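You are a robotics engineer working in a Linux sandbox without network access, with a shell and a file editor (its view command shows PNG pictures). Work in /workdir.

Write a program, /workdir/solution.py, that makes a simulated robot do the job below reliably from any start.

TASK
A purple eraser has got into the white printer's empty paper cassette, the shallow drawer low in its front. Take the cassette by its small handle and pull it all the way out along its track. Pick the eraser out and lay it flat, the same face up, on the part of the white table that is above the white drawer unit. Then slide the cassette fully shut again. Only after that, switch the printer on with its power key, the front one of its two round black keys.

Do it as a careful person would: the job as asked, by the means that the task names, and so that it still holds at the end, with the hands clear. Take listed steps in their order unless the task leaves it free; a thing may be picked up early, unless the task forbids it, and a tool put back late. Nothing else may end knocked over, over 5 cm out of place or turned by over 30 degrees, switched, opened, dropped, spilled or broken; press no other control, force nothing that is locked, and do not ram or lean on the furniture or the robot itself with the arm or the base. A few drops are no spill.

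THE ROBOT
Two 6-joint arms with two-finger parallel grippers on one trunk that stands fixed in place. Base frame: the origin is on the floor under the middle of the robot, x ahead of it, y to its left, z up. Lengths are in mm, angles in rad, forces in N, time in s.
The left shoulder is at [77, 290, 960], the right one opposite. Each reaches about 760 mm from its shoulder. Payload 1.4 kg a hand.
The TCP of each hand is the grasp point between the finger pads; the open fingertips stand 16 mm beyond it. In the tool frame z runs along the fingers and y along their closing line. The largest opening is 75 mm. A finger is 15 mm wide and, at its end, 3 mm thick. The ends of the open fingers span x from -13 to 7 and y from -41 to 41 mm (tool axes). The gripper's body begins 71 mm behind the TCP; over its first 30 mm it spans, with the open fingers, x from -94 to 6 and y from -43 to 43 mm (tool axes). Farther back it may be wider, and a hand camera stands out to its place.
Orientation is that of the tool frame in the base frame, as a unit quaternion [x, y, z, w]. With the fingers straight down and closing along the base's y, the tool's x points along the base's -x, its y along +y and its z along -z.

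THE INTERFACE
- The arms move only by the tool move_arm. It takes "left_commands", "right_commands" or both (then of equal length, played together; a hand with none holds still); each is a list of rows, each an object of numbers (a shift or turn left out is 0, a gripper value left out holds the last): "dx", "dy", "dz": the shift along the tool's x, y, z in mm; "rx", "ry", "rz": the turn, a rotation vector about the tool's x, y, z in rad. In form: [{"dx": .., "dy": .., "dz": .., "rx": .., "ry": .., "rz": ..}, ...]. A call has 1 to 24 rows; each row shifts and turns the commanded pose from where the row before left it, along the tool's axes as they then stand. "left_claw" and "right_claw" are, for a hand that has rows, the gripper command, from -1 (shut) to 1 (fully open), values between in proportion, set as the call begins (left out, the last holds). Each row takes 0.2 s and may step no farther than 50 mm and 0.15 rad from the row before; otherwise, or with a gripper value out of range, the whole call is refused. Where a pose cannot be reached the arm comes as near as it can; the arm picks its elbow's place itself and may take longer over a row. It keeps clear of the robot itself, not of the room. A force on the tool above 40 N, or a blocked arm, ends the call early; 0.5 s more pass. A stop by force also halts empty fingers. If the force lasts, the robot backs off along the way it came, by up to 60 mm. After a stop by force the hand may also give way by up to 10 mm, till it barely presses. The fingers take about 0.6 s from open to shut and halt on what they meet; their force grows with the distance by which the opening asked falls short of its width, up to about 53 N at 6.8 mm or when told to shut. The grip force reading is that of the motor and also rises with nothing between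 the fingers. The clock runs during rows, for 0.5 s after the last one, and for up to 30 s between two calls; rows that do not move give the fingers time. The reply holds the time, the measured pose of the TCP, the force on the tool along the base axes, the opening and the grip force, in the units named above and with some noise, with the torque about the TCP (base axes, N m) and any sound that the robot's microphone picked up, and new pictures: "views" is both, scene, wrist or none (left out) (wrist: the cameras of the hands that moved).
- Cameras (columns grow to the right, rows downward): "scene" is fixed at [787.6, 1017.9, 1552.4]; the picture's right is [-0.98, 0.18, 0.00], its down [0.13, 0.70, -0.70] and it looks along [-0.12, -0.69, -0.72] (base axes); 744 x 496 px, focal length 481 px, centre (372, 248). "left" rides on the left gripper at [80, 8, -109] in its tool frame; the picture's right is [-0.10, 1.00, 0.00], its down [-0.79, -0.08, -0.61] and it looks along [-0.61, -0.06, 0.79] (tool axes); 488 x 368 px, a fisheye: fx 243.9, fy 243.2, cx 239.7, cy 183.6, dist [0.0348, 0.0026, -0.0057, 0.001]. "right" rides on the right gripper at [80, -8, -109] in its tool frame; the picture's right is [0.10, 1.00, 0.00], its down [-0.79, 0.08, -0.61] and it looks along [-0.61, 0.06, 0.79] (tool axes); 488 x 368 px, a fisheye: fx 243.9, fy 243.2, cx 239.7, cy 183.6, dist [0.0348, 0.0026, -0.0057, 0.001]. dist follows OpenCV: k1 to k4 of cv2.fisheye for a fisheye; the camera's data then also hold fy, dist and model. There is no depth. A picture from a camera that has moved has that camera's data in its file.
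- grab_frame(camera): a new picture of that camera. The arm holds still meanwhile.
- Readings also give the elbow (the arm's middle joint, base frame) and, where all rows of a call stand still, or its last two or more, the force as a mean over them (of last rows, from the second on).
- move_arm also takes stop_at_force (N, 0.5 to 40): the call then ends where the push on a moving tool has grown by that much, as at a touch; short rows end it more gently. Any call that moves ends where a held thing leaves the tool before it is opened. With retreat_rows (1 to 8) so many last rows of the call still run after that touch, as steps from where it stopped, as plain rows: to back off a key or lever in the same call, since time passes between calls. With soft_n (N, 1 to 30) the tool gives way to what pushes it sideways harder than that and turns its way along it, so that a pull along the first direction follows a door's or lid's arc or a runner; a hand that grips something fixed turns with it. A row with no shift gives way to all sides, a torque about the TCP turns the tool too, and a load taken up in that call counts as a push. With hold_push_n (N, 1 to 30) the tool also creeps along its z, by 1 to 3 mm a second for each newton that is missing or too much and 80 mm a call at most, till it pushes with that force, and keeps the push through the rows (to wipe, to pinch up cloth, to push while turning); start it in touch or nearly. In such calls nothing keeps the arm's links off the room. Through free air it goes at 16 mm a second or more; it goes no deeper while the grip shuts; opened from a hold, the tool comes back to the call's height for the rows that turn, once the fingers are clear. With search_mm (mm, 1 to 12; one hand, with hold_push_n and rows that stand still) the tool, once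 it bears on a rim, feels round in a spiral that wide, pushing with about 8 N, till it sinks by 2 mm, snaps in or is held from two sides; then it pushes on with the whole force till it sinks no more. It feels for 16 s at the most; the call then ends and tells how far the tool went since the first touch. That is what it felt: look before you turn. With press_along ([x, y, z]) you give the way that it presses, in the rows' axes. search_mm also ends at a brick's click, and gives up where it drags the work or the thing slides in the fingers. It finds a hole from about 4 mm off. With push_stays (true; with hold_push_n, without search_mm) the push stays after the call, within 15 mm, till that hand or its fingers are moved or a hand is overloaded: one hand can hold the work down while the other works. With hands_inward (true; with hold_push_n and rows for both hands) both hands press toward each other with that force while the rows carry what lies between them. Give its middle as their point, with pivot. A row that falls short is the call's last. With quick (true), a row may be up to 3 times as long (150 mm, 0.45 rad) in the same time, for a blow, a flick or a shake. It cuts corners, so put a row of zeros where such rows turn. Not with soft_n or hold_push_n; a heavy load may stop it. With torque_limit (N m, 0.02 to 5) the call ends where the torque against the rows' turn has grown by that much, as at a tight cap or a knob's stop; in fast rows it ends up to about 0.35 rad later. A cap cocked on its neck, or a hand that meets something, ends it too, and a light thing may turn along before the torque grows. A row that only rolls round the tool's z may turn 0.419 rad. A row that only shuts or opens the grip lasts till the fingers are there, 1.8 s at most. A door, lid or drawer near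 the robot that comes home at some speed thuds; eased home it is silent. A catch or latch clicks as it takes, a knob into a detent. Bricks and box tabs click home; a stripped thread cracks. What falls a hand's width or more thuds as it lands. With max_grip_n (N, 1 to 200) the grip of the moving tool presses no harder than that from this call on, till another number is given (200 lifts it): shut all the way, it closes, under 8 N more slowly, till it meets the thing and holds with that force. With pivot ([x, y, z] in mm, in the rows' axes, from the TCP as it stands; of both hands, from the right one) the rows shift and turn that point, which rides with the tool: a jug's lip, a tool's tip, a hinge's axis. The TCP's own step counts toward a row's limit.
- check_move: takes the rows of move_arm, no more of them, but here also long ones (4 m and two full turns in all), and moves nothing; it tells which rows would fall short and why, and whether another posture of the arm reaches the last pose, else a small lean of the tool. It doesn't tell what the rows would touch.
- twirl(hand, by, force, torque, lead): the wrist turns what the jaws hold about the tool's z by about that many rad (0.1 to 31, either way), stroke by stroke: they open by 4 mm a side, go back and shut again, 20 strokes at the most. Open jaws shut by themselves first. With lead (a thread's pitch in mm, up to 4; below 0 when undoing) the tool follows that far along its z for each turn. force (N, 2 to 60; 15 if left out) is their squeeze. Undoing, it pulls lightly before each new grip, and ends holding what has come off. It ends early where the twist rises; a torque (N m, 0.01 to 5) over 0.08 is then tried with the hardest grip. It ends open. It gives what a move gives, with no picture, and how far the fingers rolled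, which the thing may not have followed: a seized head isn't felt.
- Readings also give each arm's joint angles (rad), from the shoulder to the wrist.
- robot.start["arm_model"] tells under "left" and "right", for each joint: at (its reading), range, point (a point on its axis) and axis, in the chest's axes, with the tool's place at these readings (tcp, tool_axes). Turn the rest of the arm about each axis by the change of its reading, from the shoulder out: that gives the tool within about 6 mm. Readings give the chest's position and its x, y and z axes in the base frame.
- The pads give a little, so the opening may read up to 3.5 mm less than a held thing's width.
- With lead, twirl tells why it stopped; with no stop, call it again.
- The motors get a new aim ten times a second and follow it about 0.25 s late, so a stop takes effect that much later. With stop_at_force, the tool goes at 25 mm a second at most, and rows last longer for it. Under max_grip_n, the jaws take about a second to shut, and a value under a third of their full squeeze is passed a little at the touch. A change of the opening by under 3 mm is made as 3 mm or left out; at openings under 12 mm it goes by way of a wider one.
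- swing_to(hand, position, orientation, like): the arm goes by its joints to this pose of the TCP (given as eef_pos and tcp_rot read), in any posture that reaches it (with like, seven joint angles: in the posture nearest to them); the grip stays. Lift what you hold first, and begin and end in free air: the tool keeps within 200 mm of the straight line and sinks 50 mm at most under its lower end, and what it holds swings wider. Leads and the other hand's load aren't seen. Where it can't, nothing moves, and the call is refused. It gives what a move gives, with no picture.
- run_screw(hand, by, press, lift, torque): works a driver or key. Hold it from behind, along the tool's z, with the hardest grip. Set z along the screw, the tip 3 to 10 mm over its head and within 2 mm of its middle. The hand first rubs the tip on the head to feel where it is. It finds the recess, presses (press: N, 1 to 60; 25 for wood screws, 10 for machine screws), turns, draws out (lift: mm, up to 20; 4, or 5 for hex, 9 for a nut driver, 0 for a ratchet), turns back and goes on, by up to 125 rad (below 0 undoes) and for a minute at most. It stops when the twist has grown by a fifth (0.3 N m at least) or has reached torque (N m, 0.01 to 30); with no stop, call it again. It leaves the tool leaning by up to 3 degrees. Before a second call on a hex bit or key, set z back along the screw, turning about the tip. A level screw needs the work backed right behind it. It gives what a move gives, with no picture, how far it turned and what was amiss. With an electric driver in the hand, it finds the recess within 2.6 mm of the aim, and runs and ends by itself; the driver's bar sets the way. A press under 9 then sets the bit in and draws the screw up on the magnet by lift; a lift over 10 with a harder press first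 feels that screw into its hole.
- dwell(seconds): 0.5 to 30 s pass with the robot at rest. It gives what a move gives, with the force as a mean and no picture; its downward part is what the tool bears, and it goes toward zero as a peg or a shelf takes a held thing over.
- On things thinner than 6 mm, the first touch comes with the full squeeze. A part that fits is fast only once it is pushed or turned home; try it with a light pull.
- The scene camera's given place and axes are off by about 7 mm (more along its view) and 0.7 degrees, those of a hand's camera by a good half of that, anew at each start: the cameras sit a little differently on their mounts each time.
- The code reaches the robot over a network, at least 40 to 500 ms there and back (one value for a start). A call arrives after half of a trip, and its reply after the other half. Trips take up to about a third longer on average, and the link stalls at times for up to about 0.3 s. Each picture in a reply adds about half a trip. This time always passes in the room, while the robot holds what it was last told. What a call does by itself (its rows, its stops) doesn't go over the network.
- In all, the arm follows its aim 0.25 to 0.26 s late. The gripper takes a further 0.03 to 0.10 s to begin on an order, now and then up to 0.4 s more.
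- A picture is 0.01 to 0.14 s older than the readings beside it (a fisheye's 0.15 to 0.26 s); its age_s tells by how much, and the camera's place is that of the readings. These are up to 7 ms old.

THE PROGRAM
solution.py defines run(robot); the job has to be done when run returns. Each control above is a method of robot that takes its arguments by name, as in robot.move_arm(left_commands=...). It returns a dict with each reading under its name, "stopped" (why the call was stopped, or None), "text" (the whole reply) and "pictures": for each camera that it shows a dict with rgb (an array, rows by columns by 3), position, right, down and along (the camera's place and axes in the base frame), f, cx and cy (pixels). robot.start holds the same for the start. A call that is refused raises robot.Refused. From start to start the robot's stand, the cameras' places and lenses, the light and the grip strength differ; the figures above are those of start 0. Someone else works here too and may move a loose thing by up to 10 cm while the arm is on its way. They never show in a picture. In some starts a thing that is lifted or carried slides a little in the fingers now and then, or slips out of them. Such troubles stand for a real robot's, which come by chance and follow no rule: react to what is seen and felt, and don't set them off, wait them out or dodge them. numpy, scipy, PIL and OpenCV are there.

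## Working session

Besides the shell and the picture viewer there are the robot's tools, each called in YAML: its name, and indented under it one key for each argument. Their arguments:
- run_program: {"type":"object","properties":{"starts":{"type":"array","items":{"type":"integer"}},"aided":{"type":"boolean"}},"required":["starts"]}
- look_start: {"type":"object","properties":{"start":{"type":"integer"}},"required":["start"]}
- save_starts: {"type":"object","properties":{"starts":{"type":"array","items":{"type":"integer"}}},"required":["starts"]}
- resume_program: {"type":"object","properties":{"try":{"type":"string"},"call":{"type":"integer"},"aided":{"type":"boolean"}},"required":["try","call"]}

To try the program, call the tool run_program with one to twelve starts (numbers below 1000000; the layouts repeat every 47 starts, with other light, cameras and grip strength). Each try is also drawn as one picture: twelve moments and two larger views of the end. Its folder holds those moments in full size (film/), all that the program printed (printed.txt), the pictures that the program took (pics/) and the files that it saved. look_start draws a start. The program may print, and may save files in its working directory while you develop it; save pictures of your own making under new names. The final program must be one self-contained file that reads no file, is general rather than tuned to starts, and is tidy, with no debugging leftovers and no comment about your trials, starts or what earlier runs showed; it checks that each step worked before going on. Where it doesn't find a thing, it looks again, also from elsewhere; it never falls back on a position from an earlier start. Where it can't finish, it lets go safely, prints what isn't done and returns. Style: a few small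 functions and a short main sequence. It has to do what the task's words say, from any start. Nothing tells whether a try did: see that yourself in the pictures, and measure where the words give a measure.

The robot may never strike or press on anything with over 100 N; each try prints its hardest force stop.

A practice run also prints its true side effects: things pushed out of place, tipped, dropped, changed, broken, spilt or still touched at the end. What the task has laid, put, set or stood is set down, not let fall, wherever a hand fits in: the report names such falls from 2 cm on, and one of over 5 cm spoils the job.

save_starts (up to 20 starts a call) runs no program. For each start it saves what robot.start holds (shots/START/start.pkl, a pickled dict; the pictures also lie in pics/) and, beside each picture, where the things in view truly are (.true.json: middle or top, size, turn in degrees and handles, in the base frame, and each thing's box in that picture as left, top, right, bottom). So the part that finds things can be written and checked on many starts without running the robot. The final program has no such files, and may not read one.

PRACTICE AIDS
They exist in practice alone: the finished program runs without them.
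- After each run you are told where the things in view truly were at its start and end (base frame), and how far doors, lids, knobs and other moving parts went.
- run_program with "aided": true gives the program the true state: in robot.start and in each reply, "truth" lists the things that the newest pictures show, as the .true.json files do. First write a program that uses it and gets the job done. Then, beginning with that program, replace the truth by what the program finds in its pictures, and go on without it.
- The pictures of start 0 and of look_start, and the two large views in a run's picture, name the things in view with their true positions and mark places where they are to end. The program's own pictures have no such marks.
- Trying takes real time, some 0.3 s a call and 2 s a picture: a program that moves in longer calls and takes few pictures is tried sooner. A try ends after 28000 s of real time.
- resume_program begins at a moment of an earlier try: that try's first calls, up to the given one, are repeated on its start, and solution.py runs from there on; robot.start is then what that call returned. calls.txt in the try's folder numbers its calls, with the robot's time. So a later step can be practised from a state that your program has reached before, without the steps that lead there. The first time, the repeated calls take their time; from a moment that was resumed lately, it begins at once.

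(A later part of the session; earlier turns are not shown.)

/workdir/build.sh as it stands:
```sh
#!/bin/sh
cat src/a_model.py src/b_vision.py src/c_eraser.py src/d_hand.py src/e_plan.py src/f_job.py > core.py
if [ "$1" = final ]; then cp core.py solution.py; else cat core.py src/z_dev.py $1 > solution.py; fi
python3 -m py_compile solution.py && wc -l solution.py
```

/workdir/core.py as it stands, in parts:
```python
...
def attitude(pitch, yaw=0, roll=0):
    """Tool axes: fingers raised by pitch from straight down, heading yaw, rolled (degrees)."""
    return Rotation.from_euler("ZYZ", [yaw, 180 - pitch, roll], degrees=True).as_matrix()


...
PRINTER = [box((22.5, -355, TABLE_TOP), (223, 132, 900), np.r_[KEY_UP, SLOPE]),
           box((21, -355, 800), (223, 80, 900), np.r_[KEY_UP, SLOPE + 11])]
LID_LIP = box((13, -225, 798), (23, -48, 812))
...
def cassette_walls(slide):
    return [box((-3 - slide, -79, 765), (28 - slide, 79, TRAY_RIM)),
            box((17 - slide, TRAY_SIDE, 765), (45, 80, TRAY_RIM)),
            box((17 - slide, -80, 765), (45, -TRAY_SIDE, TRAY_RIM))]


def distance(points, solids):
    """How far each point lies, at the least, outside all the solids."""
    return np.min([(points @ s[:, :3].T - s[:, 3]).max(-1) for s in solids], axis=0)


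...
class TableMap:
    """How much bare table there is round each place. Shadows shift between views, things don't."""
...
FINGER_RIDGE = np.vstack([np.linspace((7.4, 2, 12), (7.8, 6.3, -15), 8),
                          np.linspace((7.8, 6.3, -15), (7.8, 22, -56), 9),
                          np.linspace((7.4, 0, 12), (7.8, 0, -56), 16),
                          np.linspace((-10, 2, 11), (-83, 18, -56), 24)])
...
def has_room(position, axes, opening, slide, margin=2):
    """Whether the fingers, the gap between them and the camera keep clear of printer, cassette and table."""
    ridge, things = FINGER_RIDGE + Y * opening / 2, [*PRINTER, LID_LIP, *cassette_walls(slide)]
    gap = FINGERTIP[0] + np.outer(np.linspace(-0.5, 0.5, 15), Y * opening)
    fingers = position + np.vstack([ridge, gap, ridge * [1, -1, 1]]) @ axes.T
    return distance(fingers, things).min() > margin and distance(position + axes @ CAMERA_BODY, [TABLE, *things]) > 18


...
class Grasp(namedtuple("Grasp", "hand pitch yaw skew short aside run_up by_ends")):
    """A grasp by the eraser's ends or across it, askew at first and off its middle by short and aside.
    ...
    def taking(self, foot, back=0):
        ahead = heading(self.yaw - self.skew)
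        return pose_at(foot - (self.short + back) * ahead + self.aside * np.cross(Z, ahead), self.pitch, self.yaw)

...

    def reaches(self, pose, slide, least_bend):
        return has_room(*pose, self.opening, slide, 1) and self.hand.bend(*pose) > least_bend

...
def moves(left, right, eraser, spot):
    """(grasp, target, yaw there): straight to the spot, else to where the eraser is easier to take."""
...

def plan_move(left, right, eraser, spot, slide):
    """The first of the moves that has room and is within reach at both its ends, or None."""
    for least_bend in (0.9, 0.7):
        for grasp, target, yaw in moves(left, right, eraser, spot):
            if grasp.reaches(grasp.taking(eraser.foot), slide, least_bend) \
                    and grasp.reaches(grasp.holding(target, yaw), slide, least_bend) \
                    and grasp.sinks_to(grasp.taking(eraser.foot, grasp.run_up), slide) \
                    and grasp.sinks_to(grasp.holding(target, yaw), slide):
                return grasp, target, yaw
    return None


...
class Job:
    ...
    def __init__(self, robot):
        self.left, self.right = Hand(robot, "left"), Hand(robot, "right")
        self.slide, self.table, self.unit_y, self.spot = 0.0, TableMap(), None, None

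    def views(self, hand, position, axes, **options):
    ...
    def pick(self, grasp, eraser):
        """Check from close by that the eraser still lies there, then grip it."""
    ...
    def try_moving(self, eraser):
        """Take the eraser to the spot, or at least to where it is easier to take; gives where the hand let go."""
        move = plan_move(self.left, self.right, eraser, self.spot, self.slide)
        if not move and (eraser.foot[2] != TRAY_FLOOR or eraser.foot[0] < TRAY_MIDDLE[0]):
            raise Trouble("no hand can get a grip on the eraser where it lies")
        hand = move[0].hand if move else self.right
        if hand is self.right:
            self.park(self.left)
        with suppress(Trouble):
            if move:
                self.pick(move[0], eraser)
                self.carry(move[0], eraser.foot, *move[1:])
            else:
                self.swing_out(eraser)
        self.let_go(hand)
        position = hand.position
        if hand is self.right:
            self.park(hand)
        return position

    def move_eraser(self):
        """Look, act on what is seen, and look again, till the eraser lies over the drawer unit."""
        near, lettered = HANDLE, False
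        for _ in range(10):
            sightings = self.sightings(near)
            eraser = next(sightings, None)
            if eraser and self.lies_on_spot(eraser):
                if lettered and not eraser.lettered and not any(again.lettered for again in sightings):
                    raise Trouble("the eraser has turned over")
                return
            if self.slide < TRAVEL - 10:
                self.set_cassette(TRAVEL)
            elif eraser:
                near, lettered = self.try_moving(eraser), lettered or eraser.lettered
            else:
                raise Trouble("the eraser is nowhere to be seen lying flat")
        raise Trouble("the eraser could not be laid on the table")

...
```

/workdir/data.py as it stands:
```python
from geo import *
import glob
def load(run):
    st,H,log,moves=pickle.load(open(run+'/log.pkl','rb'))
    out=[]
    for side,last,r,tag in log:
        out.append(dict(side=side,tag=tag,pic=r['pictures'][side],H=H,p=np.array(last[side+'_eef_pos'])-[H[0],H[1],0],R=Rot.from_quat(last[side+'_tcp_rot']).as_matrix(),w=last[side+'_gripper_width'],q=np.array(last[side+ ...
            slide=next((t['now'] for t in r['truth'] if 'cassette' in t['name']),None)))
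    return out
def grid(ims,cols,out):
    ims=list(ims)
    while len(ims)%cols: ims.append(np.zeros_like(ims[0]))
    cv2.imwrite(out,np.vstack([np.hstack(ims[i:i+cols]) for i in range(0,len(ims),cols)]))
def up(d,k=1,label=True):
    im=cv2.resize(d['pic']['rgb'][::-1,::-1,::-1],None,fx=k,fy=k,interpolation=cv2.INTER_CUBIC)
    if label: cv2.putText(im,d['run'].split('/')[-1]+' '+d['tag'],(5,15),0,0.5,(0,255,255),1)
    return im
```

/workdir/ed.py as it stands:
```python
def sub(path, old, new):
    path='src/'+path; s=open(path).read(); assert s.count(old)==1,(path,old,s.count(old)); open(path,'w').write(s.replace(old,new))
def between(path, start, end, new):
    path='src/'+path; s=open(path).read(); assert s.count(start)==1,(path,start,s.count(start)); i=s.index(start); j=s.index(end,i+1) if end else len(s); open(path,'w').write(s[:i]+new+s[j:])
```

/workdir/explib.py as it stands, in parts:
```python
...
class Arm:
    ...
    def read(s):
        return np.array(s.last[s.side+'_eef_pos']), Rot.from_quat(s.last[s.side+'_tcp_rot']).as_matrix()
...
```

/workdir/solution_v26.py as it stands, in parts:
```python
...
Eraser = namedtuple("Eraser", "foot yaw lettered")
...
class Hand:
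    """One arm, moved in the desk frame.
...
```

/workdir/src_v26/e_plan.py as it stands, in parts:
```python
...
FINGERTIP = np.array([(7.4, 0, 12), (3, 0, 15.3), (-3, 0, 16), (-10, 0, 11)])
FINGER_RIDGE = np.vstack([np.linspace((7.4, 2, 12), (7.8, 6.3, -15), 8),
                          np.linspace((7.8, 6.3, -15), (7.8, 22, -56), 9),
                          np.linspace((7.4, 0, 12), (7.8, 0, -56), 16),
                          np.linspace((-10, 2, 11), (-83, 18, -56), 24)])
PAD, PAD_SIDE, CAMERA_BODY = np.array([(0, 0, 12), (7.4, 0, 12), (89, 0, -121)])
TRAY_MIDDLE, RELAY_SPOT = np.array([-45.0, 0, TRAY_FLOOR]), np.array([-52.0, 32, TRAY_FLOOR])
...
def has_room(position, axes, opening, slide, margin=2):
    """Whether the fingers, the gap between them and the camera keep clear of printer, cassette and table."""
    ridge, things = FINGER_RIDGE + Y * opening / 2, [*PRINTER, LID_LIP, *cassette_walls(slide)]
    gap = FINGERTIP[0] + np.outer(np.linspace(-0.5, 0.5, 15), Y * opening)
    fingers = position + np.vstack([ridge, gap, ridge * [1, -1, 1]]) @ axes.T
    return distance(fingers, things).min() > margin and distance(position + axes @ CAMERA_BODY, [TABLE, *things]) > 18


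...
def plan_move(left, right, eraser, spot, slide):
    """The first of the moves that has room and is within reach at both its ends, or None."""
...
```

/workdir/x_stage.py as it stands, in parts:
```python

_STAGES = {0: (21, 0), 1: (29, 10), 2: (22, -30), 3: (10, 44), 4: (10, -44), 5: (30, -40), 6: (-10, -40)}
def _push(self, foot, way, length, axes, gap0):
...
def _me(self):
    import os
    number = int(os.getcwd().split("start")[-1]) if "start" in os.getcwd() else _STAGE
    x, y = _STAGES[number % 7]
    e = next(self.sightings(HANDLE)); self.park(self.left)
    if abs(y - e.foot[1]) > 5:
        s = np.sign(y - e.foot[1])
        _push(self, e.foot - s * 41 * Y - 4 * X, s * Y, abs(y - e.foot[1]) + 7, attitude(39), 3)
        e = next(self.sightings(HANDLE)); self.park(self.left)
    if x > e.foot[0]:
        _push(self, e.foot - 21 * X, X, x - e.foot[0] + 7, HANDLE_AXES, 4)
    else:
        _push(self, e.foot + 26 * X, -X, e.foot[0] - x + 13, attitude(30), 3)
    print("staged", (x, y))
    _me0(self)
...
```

View /workdir/pics/f12871.png

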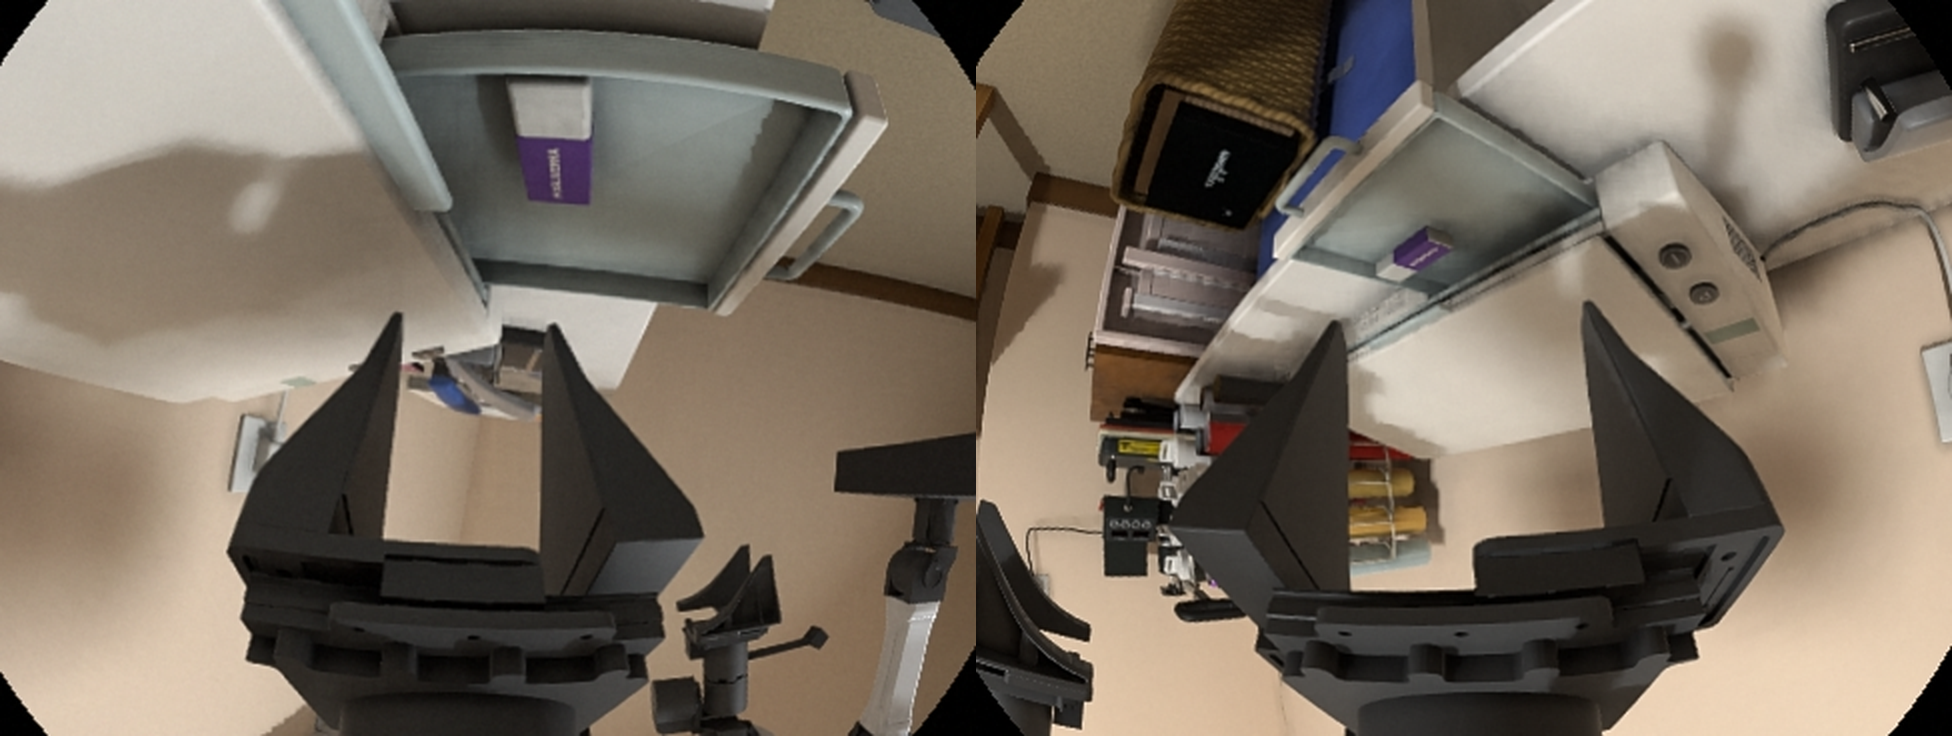

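```bash
cd /workdir; cat > t_face.py <<'E'
import pickle, numpy as np
from core import *
L=pickle.load(open('runs/030_start12871/looks.pkl','rb'))
k=L[6]; print(k['x0'],k['x'],k['who'])
# full finger as convex hull of ridge points
from scipy.spatial import ConvexHull
def dense(n=4000):
    P=np.vstack([FINGER_RIDGE, FINGER_RIDGE*[1,0,1]])
    rng=np.random.default_rng(0)
    i=rng.integers(0,len(P),(n,2)); t=rng.random((n,1))
    return P[i[:,0]]*t+P[i[:,1]]*(1-t)
D=dense(40000)
axes=attitude(39,75)
g=Grasp(None,39,75,-15,-15,0,0,0)
pos,_=g.taking(np.array([-20.5,-42.9,769])); print('target',pos)
for name,p in [('target',pos),('808',[-14.9,-34,808.1]),('804',[-13.7,-32.8,804.8]),('800',[-12.7,-28.9,800.1]),('794',[-12.7,-26,794.4])]:
    for lab,P in (('ridge',FINGER_RIDGE),('dense',D)):
        r=P+Y*45/2; f=np.array(p)+np.vstack([r,r*[1,-1,1]])@axes.T
        print(name,lab,[round(distance(f,[s]).min(),1) for s in [*PRINTER,LID_LIP,*cassette_walls(125)]])
E
python3 t_face.py; cat fing.py | head -40
```

```text
[-6.15262392e+02  1.31458515e+02 -2.23607179e+00 -3.15171161e-02
  3.18941366e-03  7.89692375e-03  1.25000000e+02] [-6.14908618e+02  1.18344066e+02  2.70421987e+00 -2.26929294e-02
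  9.43098834e-03  2.74186500e-02  1.25108626e+02] pick<try_moving
target [-22.45456123 -35.19452182 784.48272243]
target ridge [np.float64(12.5), np.float64(9.3), np.float64(5.3), np.float64(29.1), np.float64(75.9), np.float64(14.3)]
target dense [np.float64(12.2), np.float64(9.0), np.float64(2.9), np.float64(28.1), np.float64(75.8), np.float64(13.1)]
808 ridge [np.float64(9.9), np.float64(6.8), np.float64(3.9), np.float64(43.3), np.float64(78.7), np.float64(25.4)]
808 dense [np.float64(9.7), np.float64(6.4), np.float64(1.2), np.float64(41.6), np.float64(78.5), np.float64(24.6)]
804 ridge [np.float64(8.5), np.float64(5.0), np.float64(2.8), np.float64(43.3), np.float64(77.5), np.float64(24.8)]
804 dense [np.float64(8.0), np.float64(4.8), np.float64(-0.0), np.float64(41.2), np.float64(77.0), np.float64(23.7)]
800 ridge [np.float64(6.9), np.float64(3.7), np.float64(0.8), np.float64(41.5), np.float64(73.6), np.float64(24.2)]
800 dense [np.float64(6.4), np.float64(3.1), np.float64(-1.5), np.float64(40.4), np.float64(73.0), np.float64(23.5)]
794 ridge [np.float64(5.9), np.float64(2.4), np.float64(-0.2), np.float64(38.8), np.float64(69.9), np.float64(23.4)]
794 dense [np.float64(5.4), np.float64(2.1), np.float64(-2.3), np.float64(38.0), np.float64(69.6), np.float64(22.5)]
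from data import *
from trk import *
from scipy.optimize import least_squares
np.set_printoptions(precision=2,suppress=True,linewidth=150)
DD=[d for s in range(8) for d in load(f'runs/007_start{s}') if d['tag'] in('l_goal60','l_goal150','l_key70','r_key70','survey0','r_er70','r_er35','near80')]
cams=sorted({(d['run'],d['side']) for d in DD})
for d in DD:
    d['P']=Picture(d['pic']);d['c']=cams.index((d['run'],d['side']))
    p=d['pic'];d['mp']=d['R'].T@(p['position']-[*d['H'][:2],0]-d['p']);d['mR']=d['R'].T@camR(p)
# polyline: outer shoulder, kink, tip outer, tip inner, pad corner, inner top
V=np.array([[5,22.3,-47.],[6,6.3,-11],[5,2.5,16],[5,0,16],[-7,0,15],[-44,0,-35]])
segs=[(0,1),(1,2),(2,3),(4,5)]
def pts(V,d,m):
    X=[];T=[]
    for sg in(1,-1):
        for k,(a,b) in enumerate(segs):
            t=np.linspace(.1,.9,10) if k!=2 else np.array([.4,.5,.6])
            if k==3 and d['w']<60: continue
            if k==2 and d['w']<10: continue
            A,B=[(V[i]+[0,max(d['w'],0)/2,0])*[1,sg,1] for i in(a,b)]
            X.append(A+t[:,None]*(B-A));T.append(np.tile(unit(B-A)*sg*SG,(len(t),1)))
    R=d['mR']@Rot.from_rotvec(m[3:]).as_matrix()
    return (np.vstack(X)-d['mp']-m[:3])@R,np.vstack(T)@R
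SG=-1
M=np.zeros((len(cams),6))
d=DD[0];X,T=pts(V,d,M[0]);uv,n=d['P'].normals(X,T)
if d['P'].search(np.zeros(len(X),int),uv,n,10)[1].mean()<d['P'].search(np.zeros(len(X),int),uv,-n,10)[1].mean(): SG=1
print('SG',SG)
V0=V.copy()
for reach in(14,10,8,6,4,3,2,2):
    obs=[]
    for d in DD:
        X,T=pts(V,d,M[d['c']]);uv,n=d['P'].normals(X,T);o,g=d['P'].search(np.zeros(len(X),int),uv,n,reach)
        obs.append((uv+o[:,None]*n,n,g>0.08))
    def f(x):
        V=x[:18].reshape(-1,3);M=x[18:].reshape(-1,6)
        r=[(((d['P'].project(pts(V,d,M[d['c']])[0])-u)*n).sum(1)*w) for d,(u,n,w) in zip(DD,obs)]
        return np.r_[np.concatenate(r),(M/[2.3,2.3,2.3,.004,.004,.004]).ravel()*0.7,((V-V0)/[[3,5,1],[3,3,5],[3,2,.05],[3,.05,.05],[3,.05,1],[8,.3,1]]).ravel(),(V[2,0]-V[3,0])*10]
    s=least_squares(f,np.r_[V.ravel(),M.ravel()],loss='soft_l1',f_scale=0.7,x_scale='jac',max_nfev=8)
    V=s.x[:18].reshape(-1,3);M=s.x[18:].reshape(-1,6);print(reach,np.median(np.abs(s.fun)),np.std(s.fun))
```

```bash
cd /workdir; cat > /tmp/e1.py <<'E'
from ed import sub, between
sub('e_plan.py','''FINGER_RIDGE = np.vstack([np.linspace((7.4, 2, 12), (7.8, 6.3, -15), 8),
                          np.linspace((7.8, 6.3, -15), (7.8, 22, -56), 9),
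                          np.linspace((7.4, 0, 12), (7.8, 0, -56), 16),
                          np.linspace((-10, 2, 11), (-83, 18, -56), 24)])
''','''FINGER_FRONT = np.r_[np.linspace((7.4, 2, 12), (7.8, 6.3, -15), 8), np.linspace((7.8, 7.7, -19), (7.8, 22, -56), 11)]
FINGER_BACK = np.linspace((-10, 2, 11), (-83, 18, -56), 19)
FINGER = np.vstack([FINGER_FRONT * [1, 0, 1], *np.linspace(FINGER_FRONT, FINGER_BACK, 12)])
''')
sub('e_plan.py','''    ridge, things = FINGER_RIDGE + Y * opening / 2, [*PRINTER''','''    finger, things = FINGER + Y * opening / 2, [*PRINTER''')
sub('e_plan.py','''np.vstack([ridge, gap, ridge * [1, -1, 1]])''','''np.vstack([finger, gap, finger * [1, -1, 1]])''')
E
cp /tmp/e1.py e1.py; python3 e1.py; rm e1.py; ./build.sh; cp solution_v26.py /tmp/v26.py; nproc
cat > t_cov2.py <<'E'
import pickle,time,sys,numpy as np,importlib
from multiprocessing import Pool
import os
os.environ['OMP_NUM_THREADS']='1'
st=pickle.load(open('shots/1/start.pkl','rb'))
class R: start=st
LAY=[(666,-83),(616,-83),(566,-133),(666,-133),(616,-133)]
def one(a):
    mod,H,yaw,x,y=a
    c=importlib.import_module(mod)
    l,r=c.Hand(R,'left'),c.Hand(R,'right')
    for h in (l,r): h.error=np.r_[-H[0],-H[1],0,0,0,0.]
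    spot=np.array([10,555,c.TABLE_TOP]); t=time.process_time()
    m=c.plan_move(l,r,c.Eraser(np.array([x,y,c.TRAY_FLOOR]),yaw,True),spot,125)
    t=time.process_time()-t
    if not m: return '-',t
    g,t_,_=m
    tn="S" if t_ is spot else "R" if t_ is c.RELAY_SPOT else "M"
    return f"{tn}{g.hand.side[0]}{'E' if g.by_ends else 'W'}p{g.pitch}y{g.yaw:.0f}s{g.short}a{g.aside}",t
if __name__=='__main__':
  yaw=float(sys.argv[1]); mods=sys.argv[3].split(',')
  ey=31*abs(np.sin(np.radians(yaw)))+11*abs(np.cos(np.radians(yaw)))
  xs=(25,15,5,-8,-20,-32,-58,-80); ys=(74-ey,25,0,-25,-35,ey-74)
  with Pool(int(os.cpu_count())) as p:
    for H in [LAY[int(i)] for i in sys.argv[2]]:
      for mod in mods:
        res=p.map(one,[(mod,H,yaw,x,y) for x in xs for y in ys],1)
        print(H,yaw,mod,'max time',round(max(t for _,t in res)))
        for i,x in enumerate(xs): print('%4.0f'%x,*[s.ljust(18) for s,_ in res[i*len(ys):(i+1)*len(ys)]])
E
time OMP_NUM_THREADS=1 OPENBLAS_NUM_THREADS=1 python3 t_cov2.py 270 4 solution_v26,core
```

```text
1144 solution.py
2
(616, -133) 270.0 solution_v26 max time 7
  25 -                  MrEp57y0s11a0      MrEp57y0s11a0      -                  -                  -                 
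  15 -                  MrEp45y0s4a0       MrEp45y0s4a0       MrEp51y0s8a0       MrEp45y-5s8a4      -                 
   5 -                  RrEp36y0s0a0       RrEp36y0s0a0       RrEp48y-5s-4a0     MrEp57y-10s0a0     -                 
  -8 -                  RrEp36y0s0a0       RrEp36y0s0a0       RrEp36y0s0a0       MrEp57y-10s0a0     -                 
 -20 SlWp54y-60s-15a0   RrEp36y0s0a0       RrEp36y0s0a0       RrEp36y0s0a0       RrWp39y75s-15a0    RrWp39y75s-15a0   
 -32 SlWp54y-65s-15a0   SlWp54y-65s0a0     SlWp54y-60s15a0    RrEp36y0s0a0       RrWp39y80s0a0      RrWp39y80s0a0     
 -58 SlWp48y-75s0a0     SlEp54y0s0a0       SlWp54y-70s0a0     RrWp39y90s0a0      RrWp39y90s0a0      RrWp39y90s0a0     
 -80 -                  RrEp33y0s0a0       RrEp33y0s0a0       RrEp33y0s0a0       MrEp33y0s0a4       -                 
(616, -133) 270.0 core max time 10
  25 -                  MrEp57y0s11a0      MrEp57y0s11a0      -                  -                  -                 
  15 -                  MrEp45y0s4a0       MrEp45y0s4a0       MrEp51y0s8a0       MrEp51y-5s4a4      -                 
   5 -                  RrEp36y0s0a0       RrEp36y0s0a0       RrEp48y-5s-4a0     MrEp36y0s8a4       -                 
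  -8 -                  RrEp36y0s0a0       RrEp36y0s0a0       RrEp36y0s0a0       MrEp36y0s0a4       -                 
 -20 SlWp54y-60s-15a0   RrEp36y0s0a0       RrEp36y0s0a0       RrEp36y0s0a0       RrWp42y80s-15a0    RrWp42y80s-15a0   
 -32 SlWp54y-65s-15a0   SlWp54y-65s0a0     SlWp54y-60s15a0    RrEp36y0s0a0       RrWp39y80s0a0      RrWp39y80s0a0     
 -58 SlWp48y-75s0a0     SlEp54y0s0a0       SlWp54y-70s0a0     RrWp39y90s0a0      RrWp39y90s0a0      RrWp39y90s0a0     
 -80 -                  RrEp33y0s0a0       RrEp33y0s0a0       RrEp33y0s0a0       MrEp33y0s0a4       -                 
real	2m1.511s
user	3m43.529s
sys	0m0.191s
```

```bash
cd /workdir; for d in runs/0*/; do if [ -f $d/dev.txt ] && ! grep -q "_STAGES\|_resumed" $d/solution.py; then echo "$d $(grep -a "ERASER Eraser" $d/dev.txt | head -4 | sed -E 's/.*array\(\[ *([-0-9.]+) *, *([-0-9.]+) *, *([0-9]+).*yaw=(np.float64\()?([-0-9]+).*/(\1,\2,\3,\5)/' | tr '\n' ' ')"; fi; done | grep "(" | awk '{print}' | python3 -c "
import sys,re
n=0
for l in sys.stdin:
    P=[tuple(map(float,m)) for m in re.findall(r'\(([-\d.]+),([-\d.]+),(\d+),([-\d]+)\)',l)]
    if len(P)<2: continue
    n+=1
    a,b=P[0],P[1]
    d=((a[0]-b[0])**2+(a[1]-b[1])**2)**.5
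    if d>6 or abs(a[0]+50)>25 or abs(a[1])>25: print(l.split()[0],P[:3])
print(n)
"
```

```text
runs/008_start1/ [(-57.8, -0.2, 769.0, 270.0), (-62.9, 3.5, 769.0, 271.0), (4.1, 437.8, 757.0, 345.0)]
runs/010_start101/ [(-57.7, 0.1, 769.0, 270.0), (-63.5, -1.7, 769.0, 270.0), (-7.8, 522.3, 757.0, -0.0)]
runs/014_start117/ [(-6.8, -8.7, 769.0, 271.0), (-8.0, -8.1, 769.0, 270.0), (-50.6, 34.2, 769.0, 319.0)]
runs/025_start3003/ [(-60.3, -0.8, 769.0, 270.0), (-64.8, 3.5, 769.0, 269.0), (-52.4, 32.8, 769.0, 141.0)]
runs/028_start12871/ [(-3.4, -21.0, 769.0, 276.0), (-3.1, -19.7, 769.0, 276.0), (-43.1, 37.1, 769.0, 322.0)]
36
```

```bash
cd /workdir; cat > e1.py <<'E'
from ed import sub, between
sub('e_plan.py','''    def reaches(self, pose, slide, least_bend):''','''    def resembles(self, other):
        return self.hand is other.hand and abs(self.yaw - other.yaw) < 18

    def reaches(self, pose, slide, least_bend):''')
sub('e_plan.py','''def plan_move(left, right, eraser, spot, slide):
    """The first of the moves that has room and is within reach at both its ends, or None."""
    for least_bend in (0.9, 0.7):
        for grasp, target, yaw in moves(left, right, eraser, spot):
            if grasp.reaches(grasp.taking(eraser.foot), slide, least_bend) \\
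''','''def plan_move(left, right, eraser, spot, slide, failed):
    """The first move that has not failed twice, has room and is within reach at both its ends, or None."""
    for least_bend in (0.9, 0.7):
        for grasp, target, yaw in moves(left, right, eraser, spot):
            if sum(map(grasp.resembles, failed)) < 2 \\
                    and grasp.reaches(grasp.taking(eraser.foot), slide, least_bend) \\
''')
sub('f_job.py','''        self.slide, self.table, self.unit_y, self.spot = 0.0, TableMap(), None, None
''','''        self.slide, self.table, self.unit_y, self.spot, self.tried = 0.0, TableMap(), None, None, []
''')
sub('f_job.py','''        move = plan_move(self.left, self.right, eraser, self.spot, self.slide)
''','''        failed = [grasp for grasp, foot in self.tried if np.linalg.norm(foot - eraser.foot) < 6]
        move = plan_move(self.left, self.right, eraser, self.spot, self.slide, failed)
''')
sub('f_job.py','''            if move:
                self.pick(''','''            if move:
                self.tried.append((move[0], eraser.foot))
                self.pick(''')
sub('f_job.py','''        for _ in range(10):
            sightings''','''        for _ in range(14):
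            sightings''')
E
python3 e1.py; rm e1.py; ./build.sh; sed 's/\[\*PRINTER, LID_LIP, \*cassette_walls/[*PRINTER, LID_LIP + [0, 0, 0, 3], *cassette_walls/' core.py > core_b.py; diff core.py core_b.py
sed -i 's/spot,125)/spot,125,*([] if "v26" in mod else [[]]))/; s/xs=(25,15,5,-8,-20,-32,-58,-80)/xs=(32,22,12,2,-8,-18,-28)/; s/ys=(74-ey,25,0,-25,-35,ey-74)/ys=(74-ey,33,20,-20,-30,-36,ey-74)/' t_cov2.py
time OMP_NUM_THREADS=1 OPENBLAS_NUM_THREADS=1 python3 t_cov2.py 270 4 core,core_b
```

```text
1150 solution.py
701c701
<     finger, things = FINGER + Y * opening / 2, [*PRINTER, LID_LIP, *cassette_walls(slide)]
---
>     finger, things = FINGER + Y * opening / 2, [*PRINTER, LID_LIP + [0, 0, 0, 3], *cassette_walls(slide)]
(616, -133) 270.0 core max time 9
  32 -                  -                  -                  -                  -                  -                  -                 
  22 -                  MrEp45y0s11a-4     MrEp45y0s11a0      MrEp60y0s11a0      MrEp60y0s11a4      -                  -                 
  12 -                  MrEp51y10s4a0      MrEp45y0s0a0       MrEp45y0s8a0       MrEp45y0s8a0       MrEp45y-5s4a4      -                 
   2 -                  RrEp48y10s-4a0     RrEp36y0s0a0       RrEp48y0s-4a0      RrEp48y0s-4a0      MrEp39y-5s0a4      -                 
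  -8 -                  RrEp42y10s-4a0     RrEp36y0s0a0       RrEp36y0s0a0       RrEp36y0s0a0       MrEp39y-5s0a4      -                 
 -18 RrWp42y75s0a0      SlWp54y-60s0a0     SlWp54y-60s15a0    RrEp36y0s0a0       RrEp36y0s0a0       RrWp39y75s-15a0    MrWp48y-52s18a0   
 -28 SlWp54y-65s-15a0   SlWp54y-65s0a0     SlWp54y-60s0a0     RrEp36y0s0a0       RrEp36y0s0a0       RrWp39y80s0a0      RrWp39y80s0a0     
(616, -133) 270.0 core_b max time 10
  32 -                  -                  -                  -                  -                  -                  -                 
  22 -                  MrEp45y0s11a-4     MrEp45y0s11a0      -                  -                  -                  -                 
  12 -                  MrEp51y10s4a0      MrEp45y0s0a0       MrEp51y0s8a0       MrEp51y0s8a0       MrEp45y-5s8a4      -                 
   2 -                  RrEp48y10s-4a0     RrEp36y0s0a0       RrEp48y-5s-4a0     RrEp48y-5s-4a0     MrEp42y-5s0a4      -                 
  -8 -                  RrEp42y10s-4a0     RrEp36y0s0a0       RrEp36y0s0a0       RrEp36y0s0a0       MrEp39y-5s0a4      -                 
 -18 RrWp42y75s0a0      SlWp54y-60s0a0     SlWp54y-60s15a0    RrEp36y0s0a0       RrEp36y0s0a0       MrEp39y-5s0a4      MrWp48y-52s18a0   
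 -28 SlWp54y-65s-15a0   SlWp54y-65s0a0     SlWp54y-60s0a0     RrEp36y0s0a0       RrEp36y0s0a0       RrWp39y80s0a0      RrWp39y80s0a0     
real	2m48.449s
user	5m21.655s
sys	0m0.191s
```

```bash
cd /workdir; rm core_b.py; python3 - <<'E'
s=open('x_stage.py').read()
s=s.replace(s[s.index('_STAGES = '):s.index('\n',s.index('_STAGES = '))],'_STAGES = [(-20,-44),(-20,44),(-8,-44),(2,-36),(12,44),(22,-25),(-8,44),(32,44),(15,-44),(-27,-44),(5,30),(32,-5)]')
s=s.replace('number % 7','number % 12')
open('x_stage.py','w').write(s)
E
./build.sh x_stage.py; cat sm.py
```

```text
1184 solution.py
import sys,re,glob,pickle,numpy as np
for run in sys.argv[1:]:
    T=open(run+'/dev.txt').read().split('\n'); o=[]
    L=pickle.load(open(run+'/looks.pkl','rb'))
    o.append('M'+'/'.join(l.split()[1] for l in T if 'MOUNT' in l))
    o.append('looks %d fail %d minsc %.0f'%(len(L),sum(not d['ok'] for d in L),min([d['score'] for d in L if d['ok']] or [0])))
    for l in T:
        if 'PLAN' in l or 'PRESS' in l: o.append(re.sub(r'\s+',' ',l.replace('PLAN','').replace('PRESS','K')).replace('. ',' ').strip())
        if 'LIT' in l: o.append(l.split()[1])
        if 'TROUBLE' in l or 'Error' in l: o.append(l.strip()[:90])
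        if 'ERASER None' in l: o.append('noER')
        if l.endswith('click') or l.endswith('thud'): o.append(l.split()[-1]+':'+l.split()[2][:7])
    z=[float(re.search(r'at \[\s*(\S+)\s+(\S+)\s+([\d.]+)',l).group(3)) for l in T if ' l glide' in l]
    if z: o.append('carry z '+' '.join('%.0f'%v for v in z))
    print(run[5:],' | '.join(o))
```

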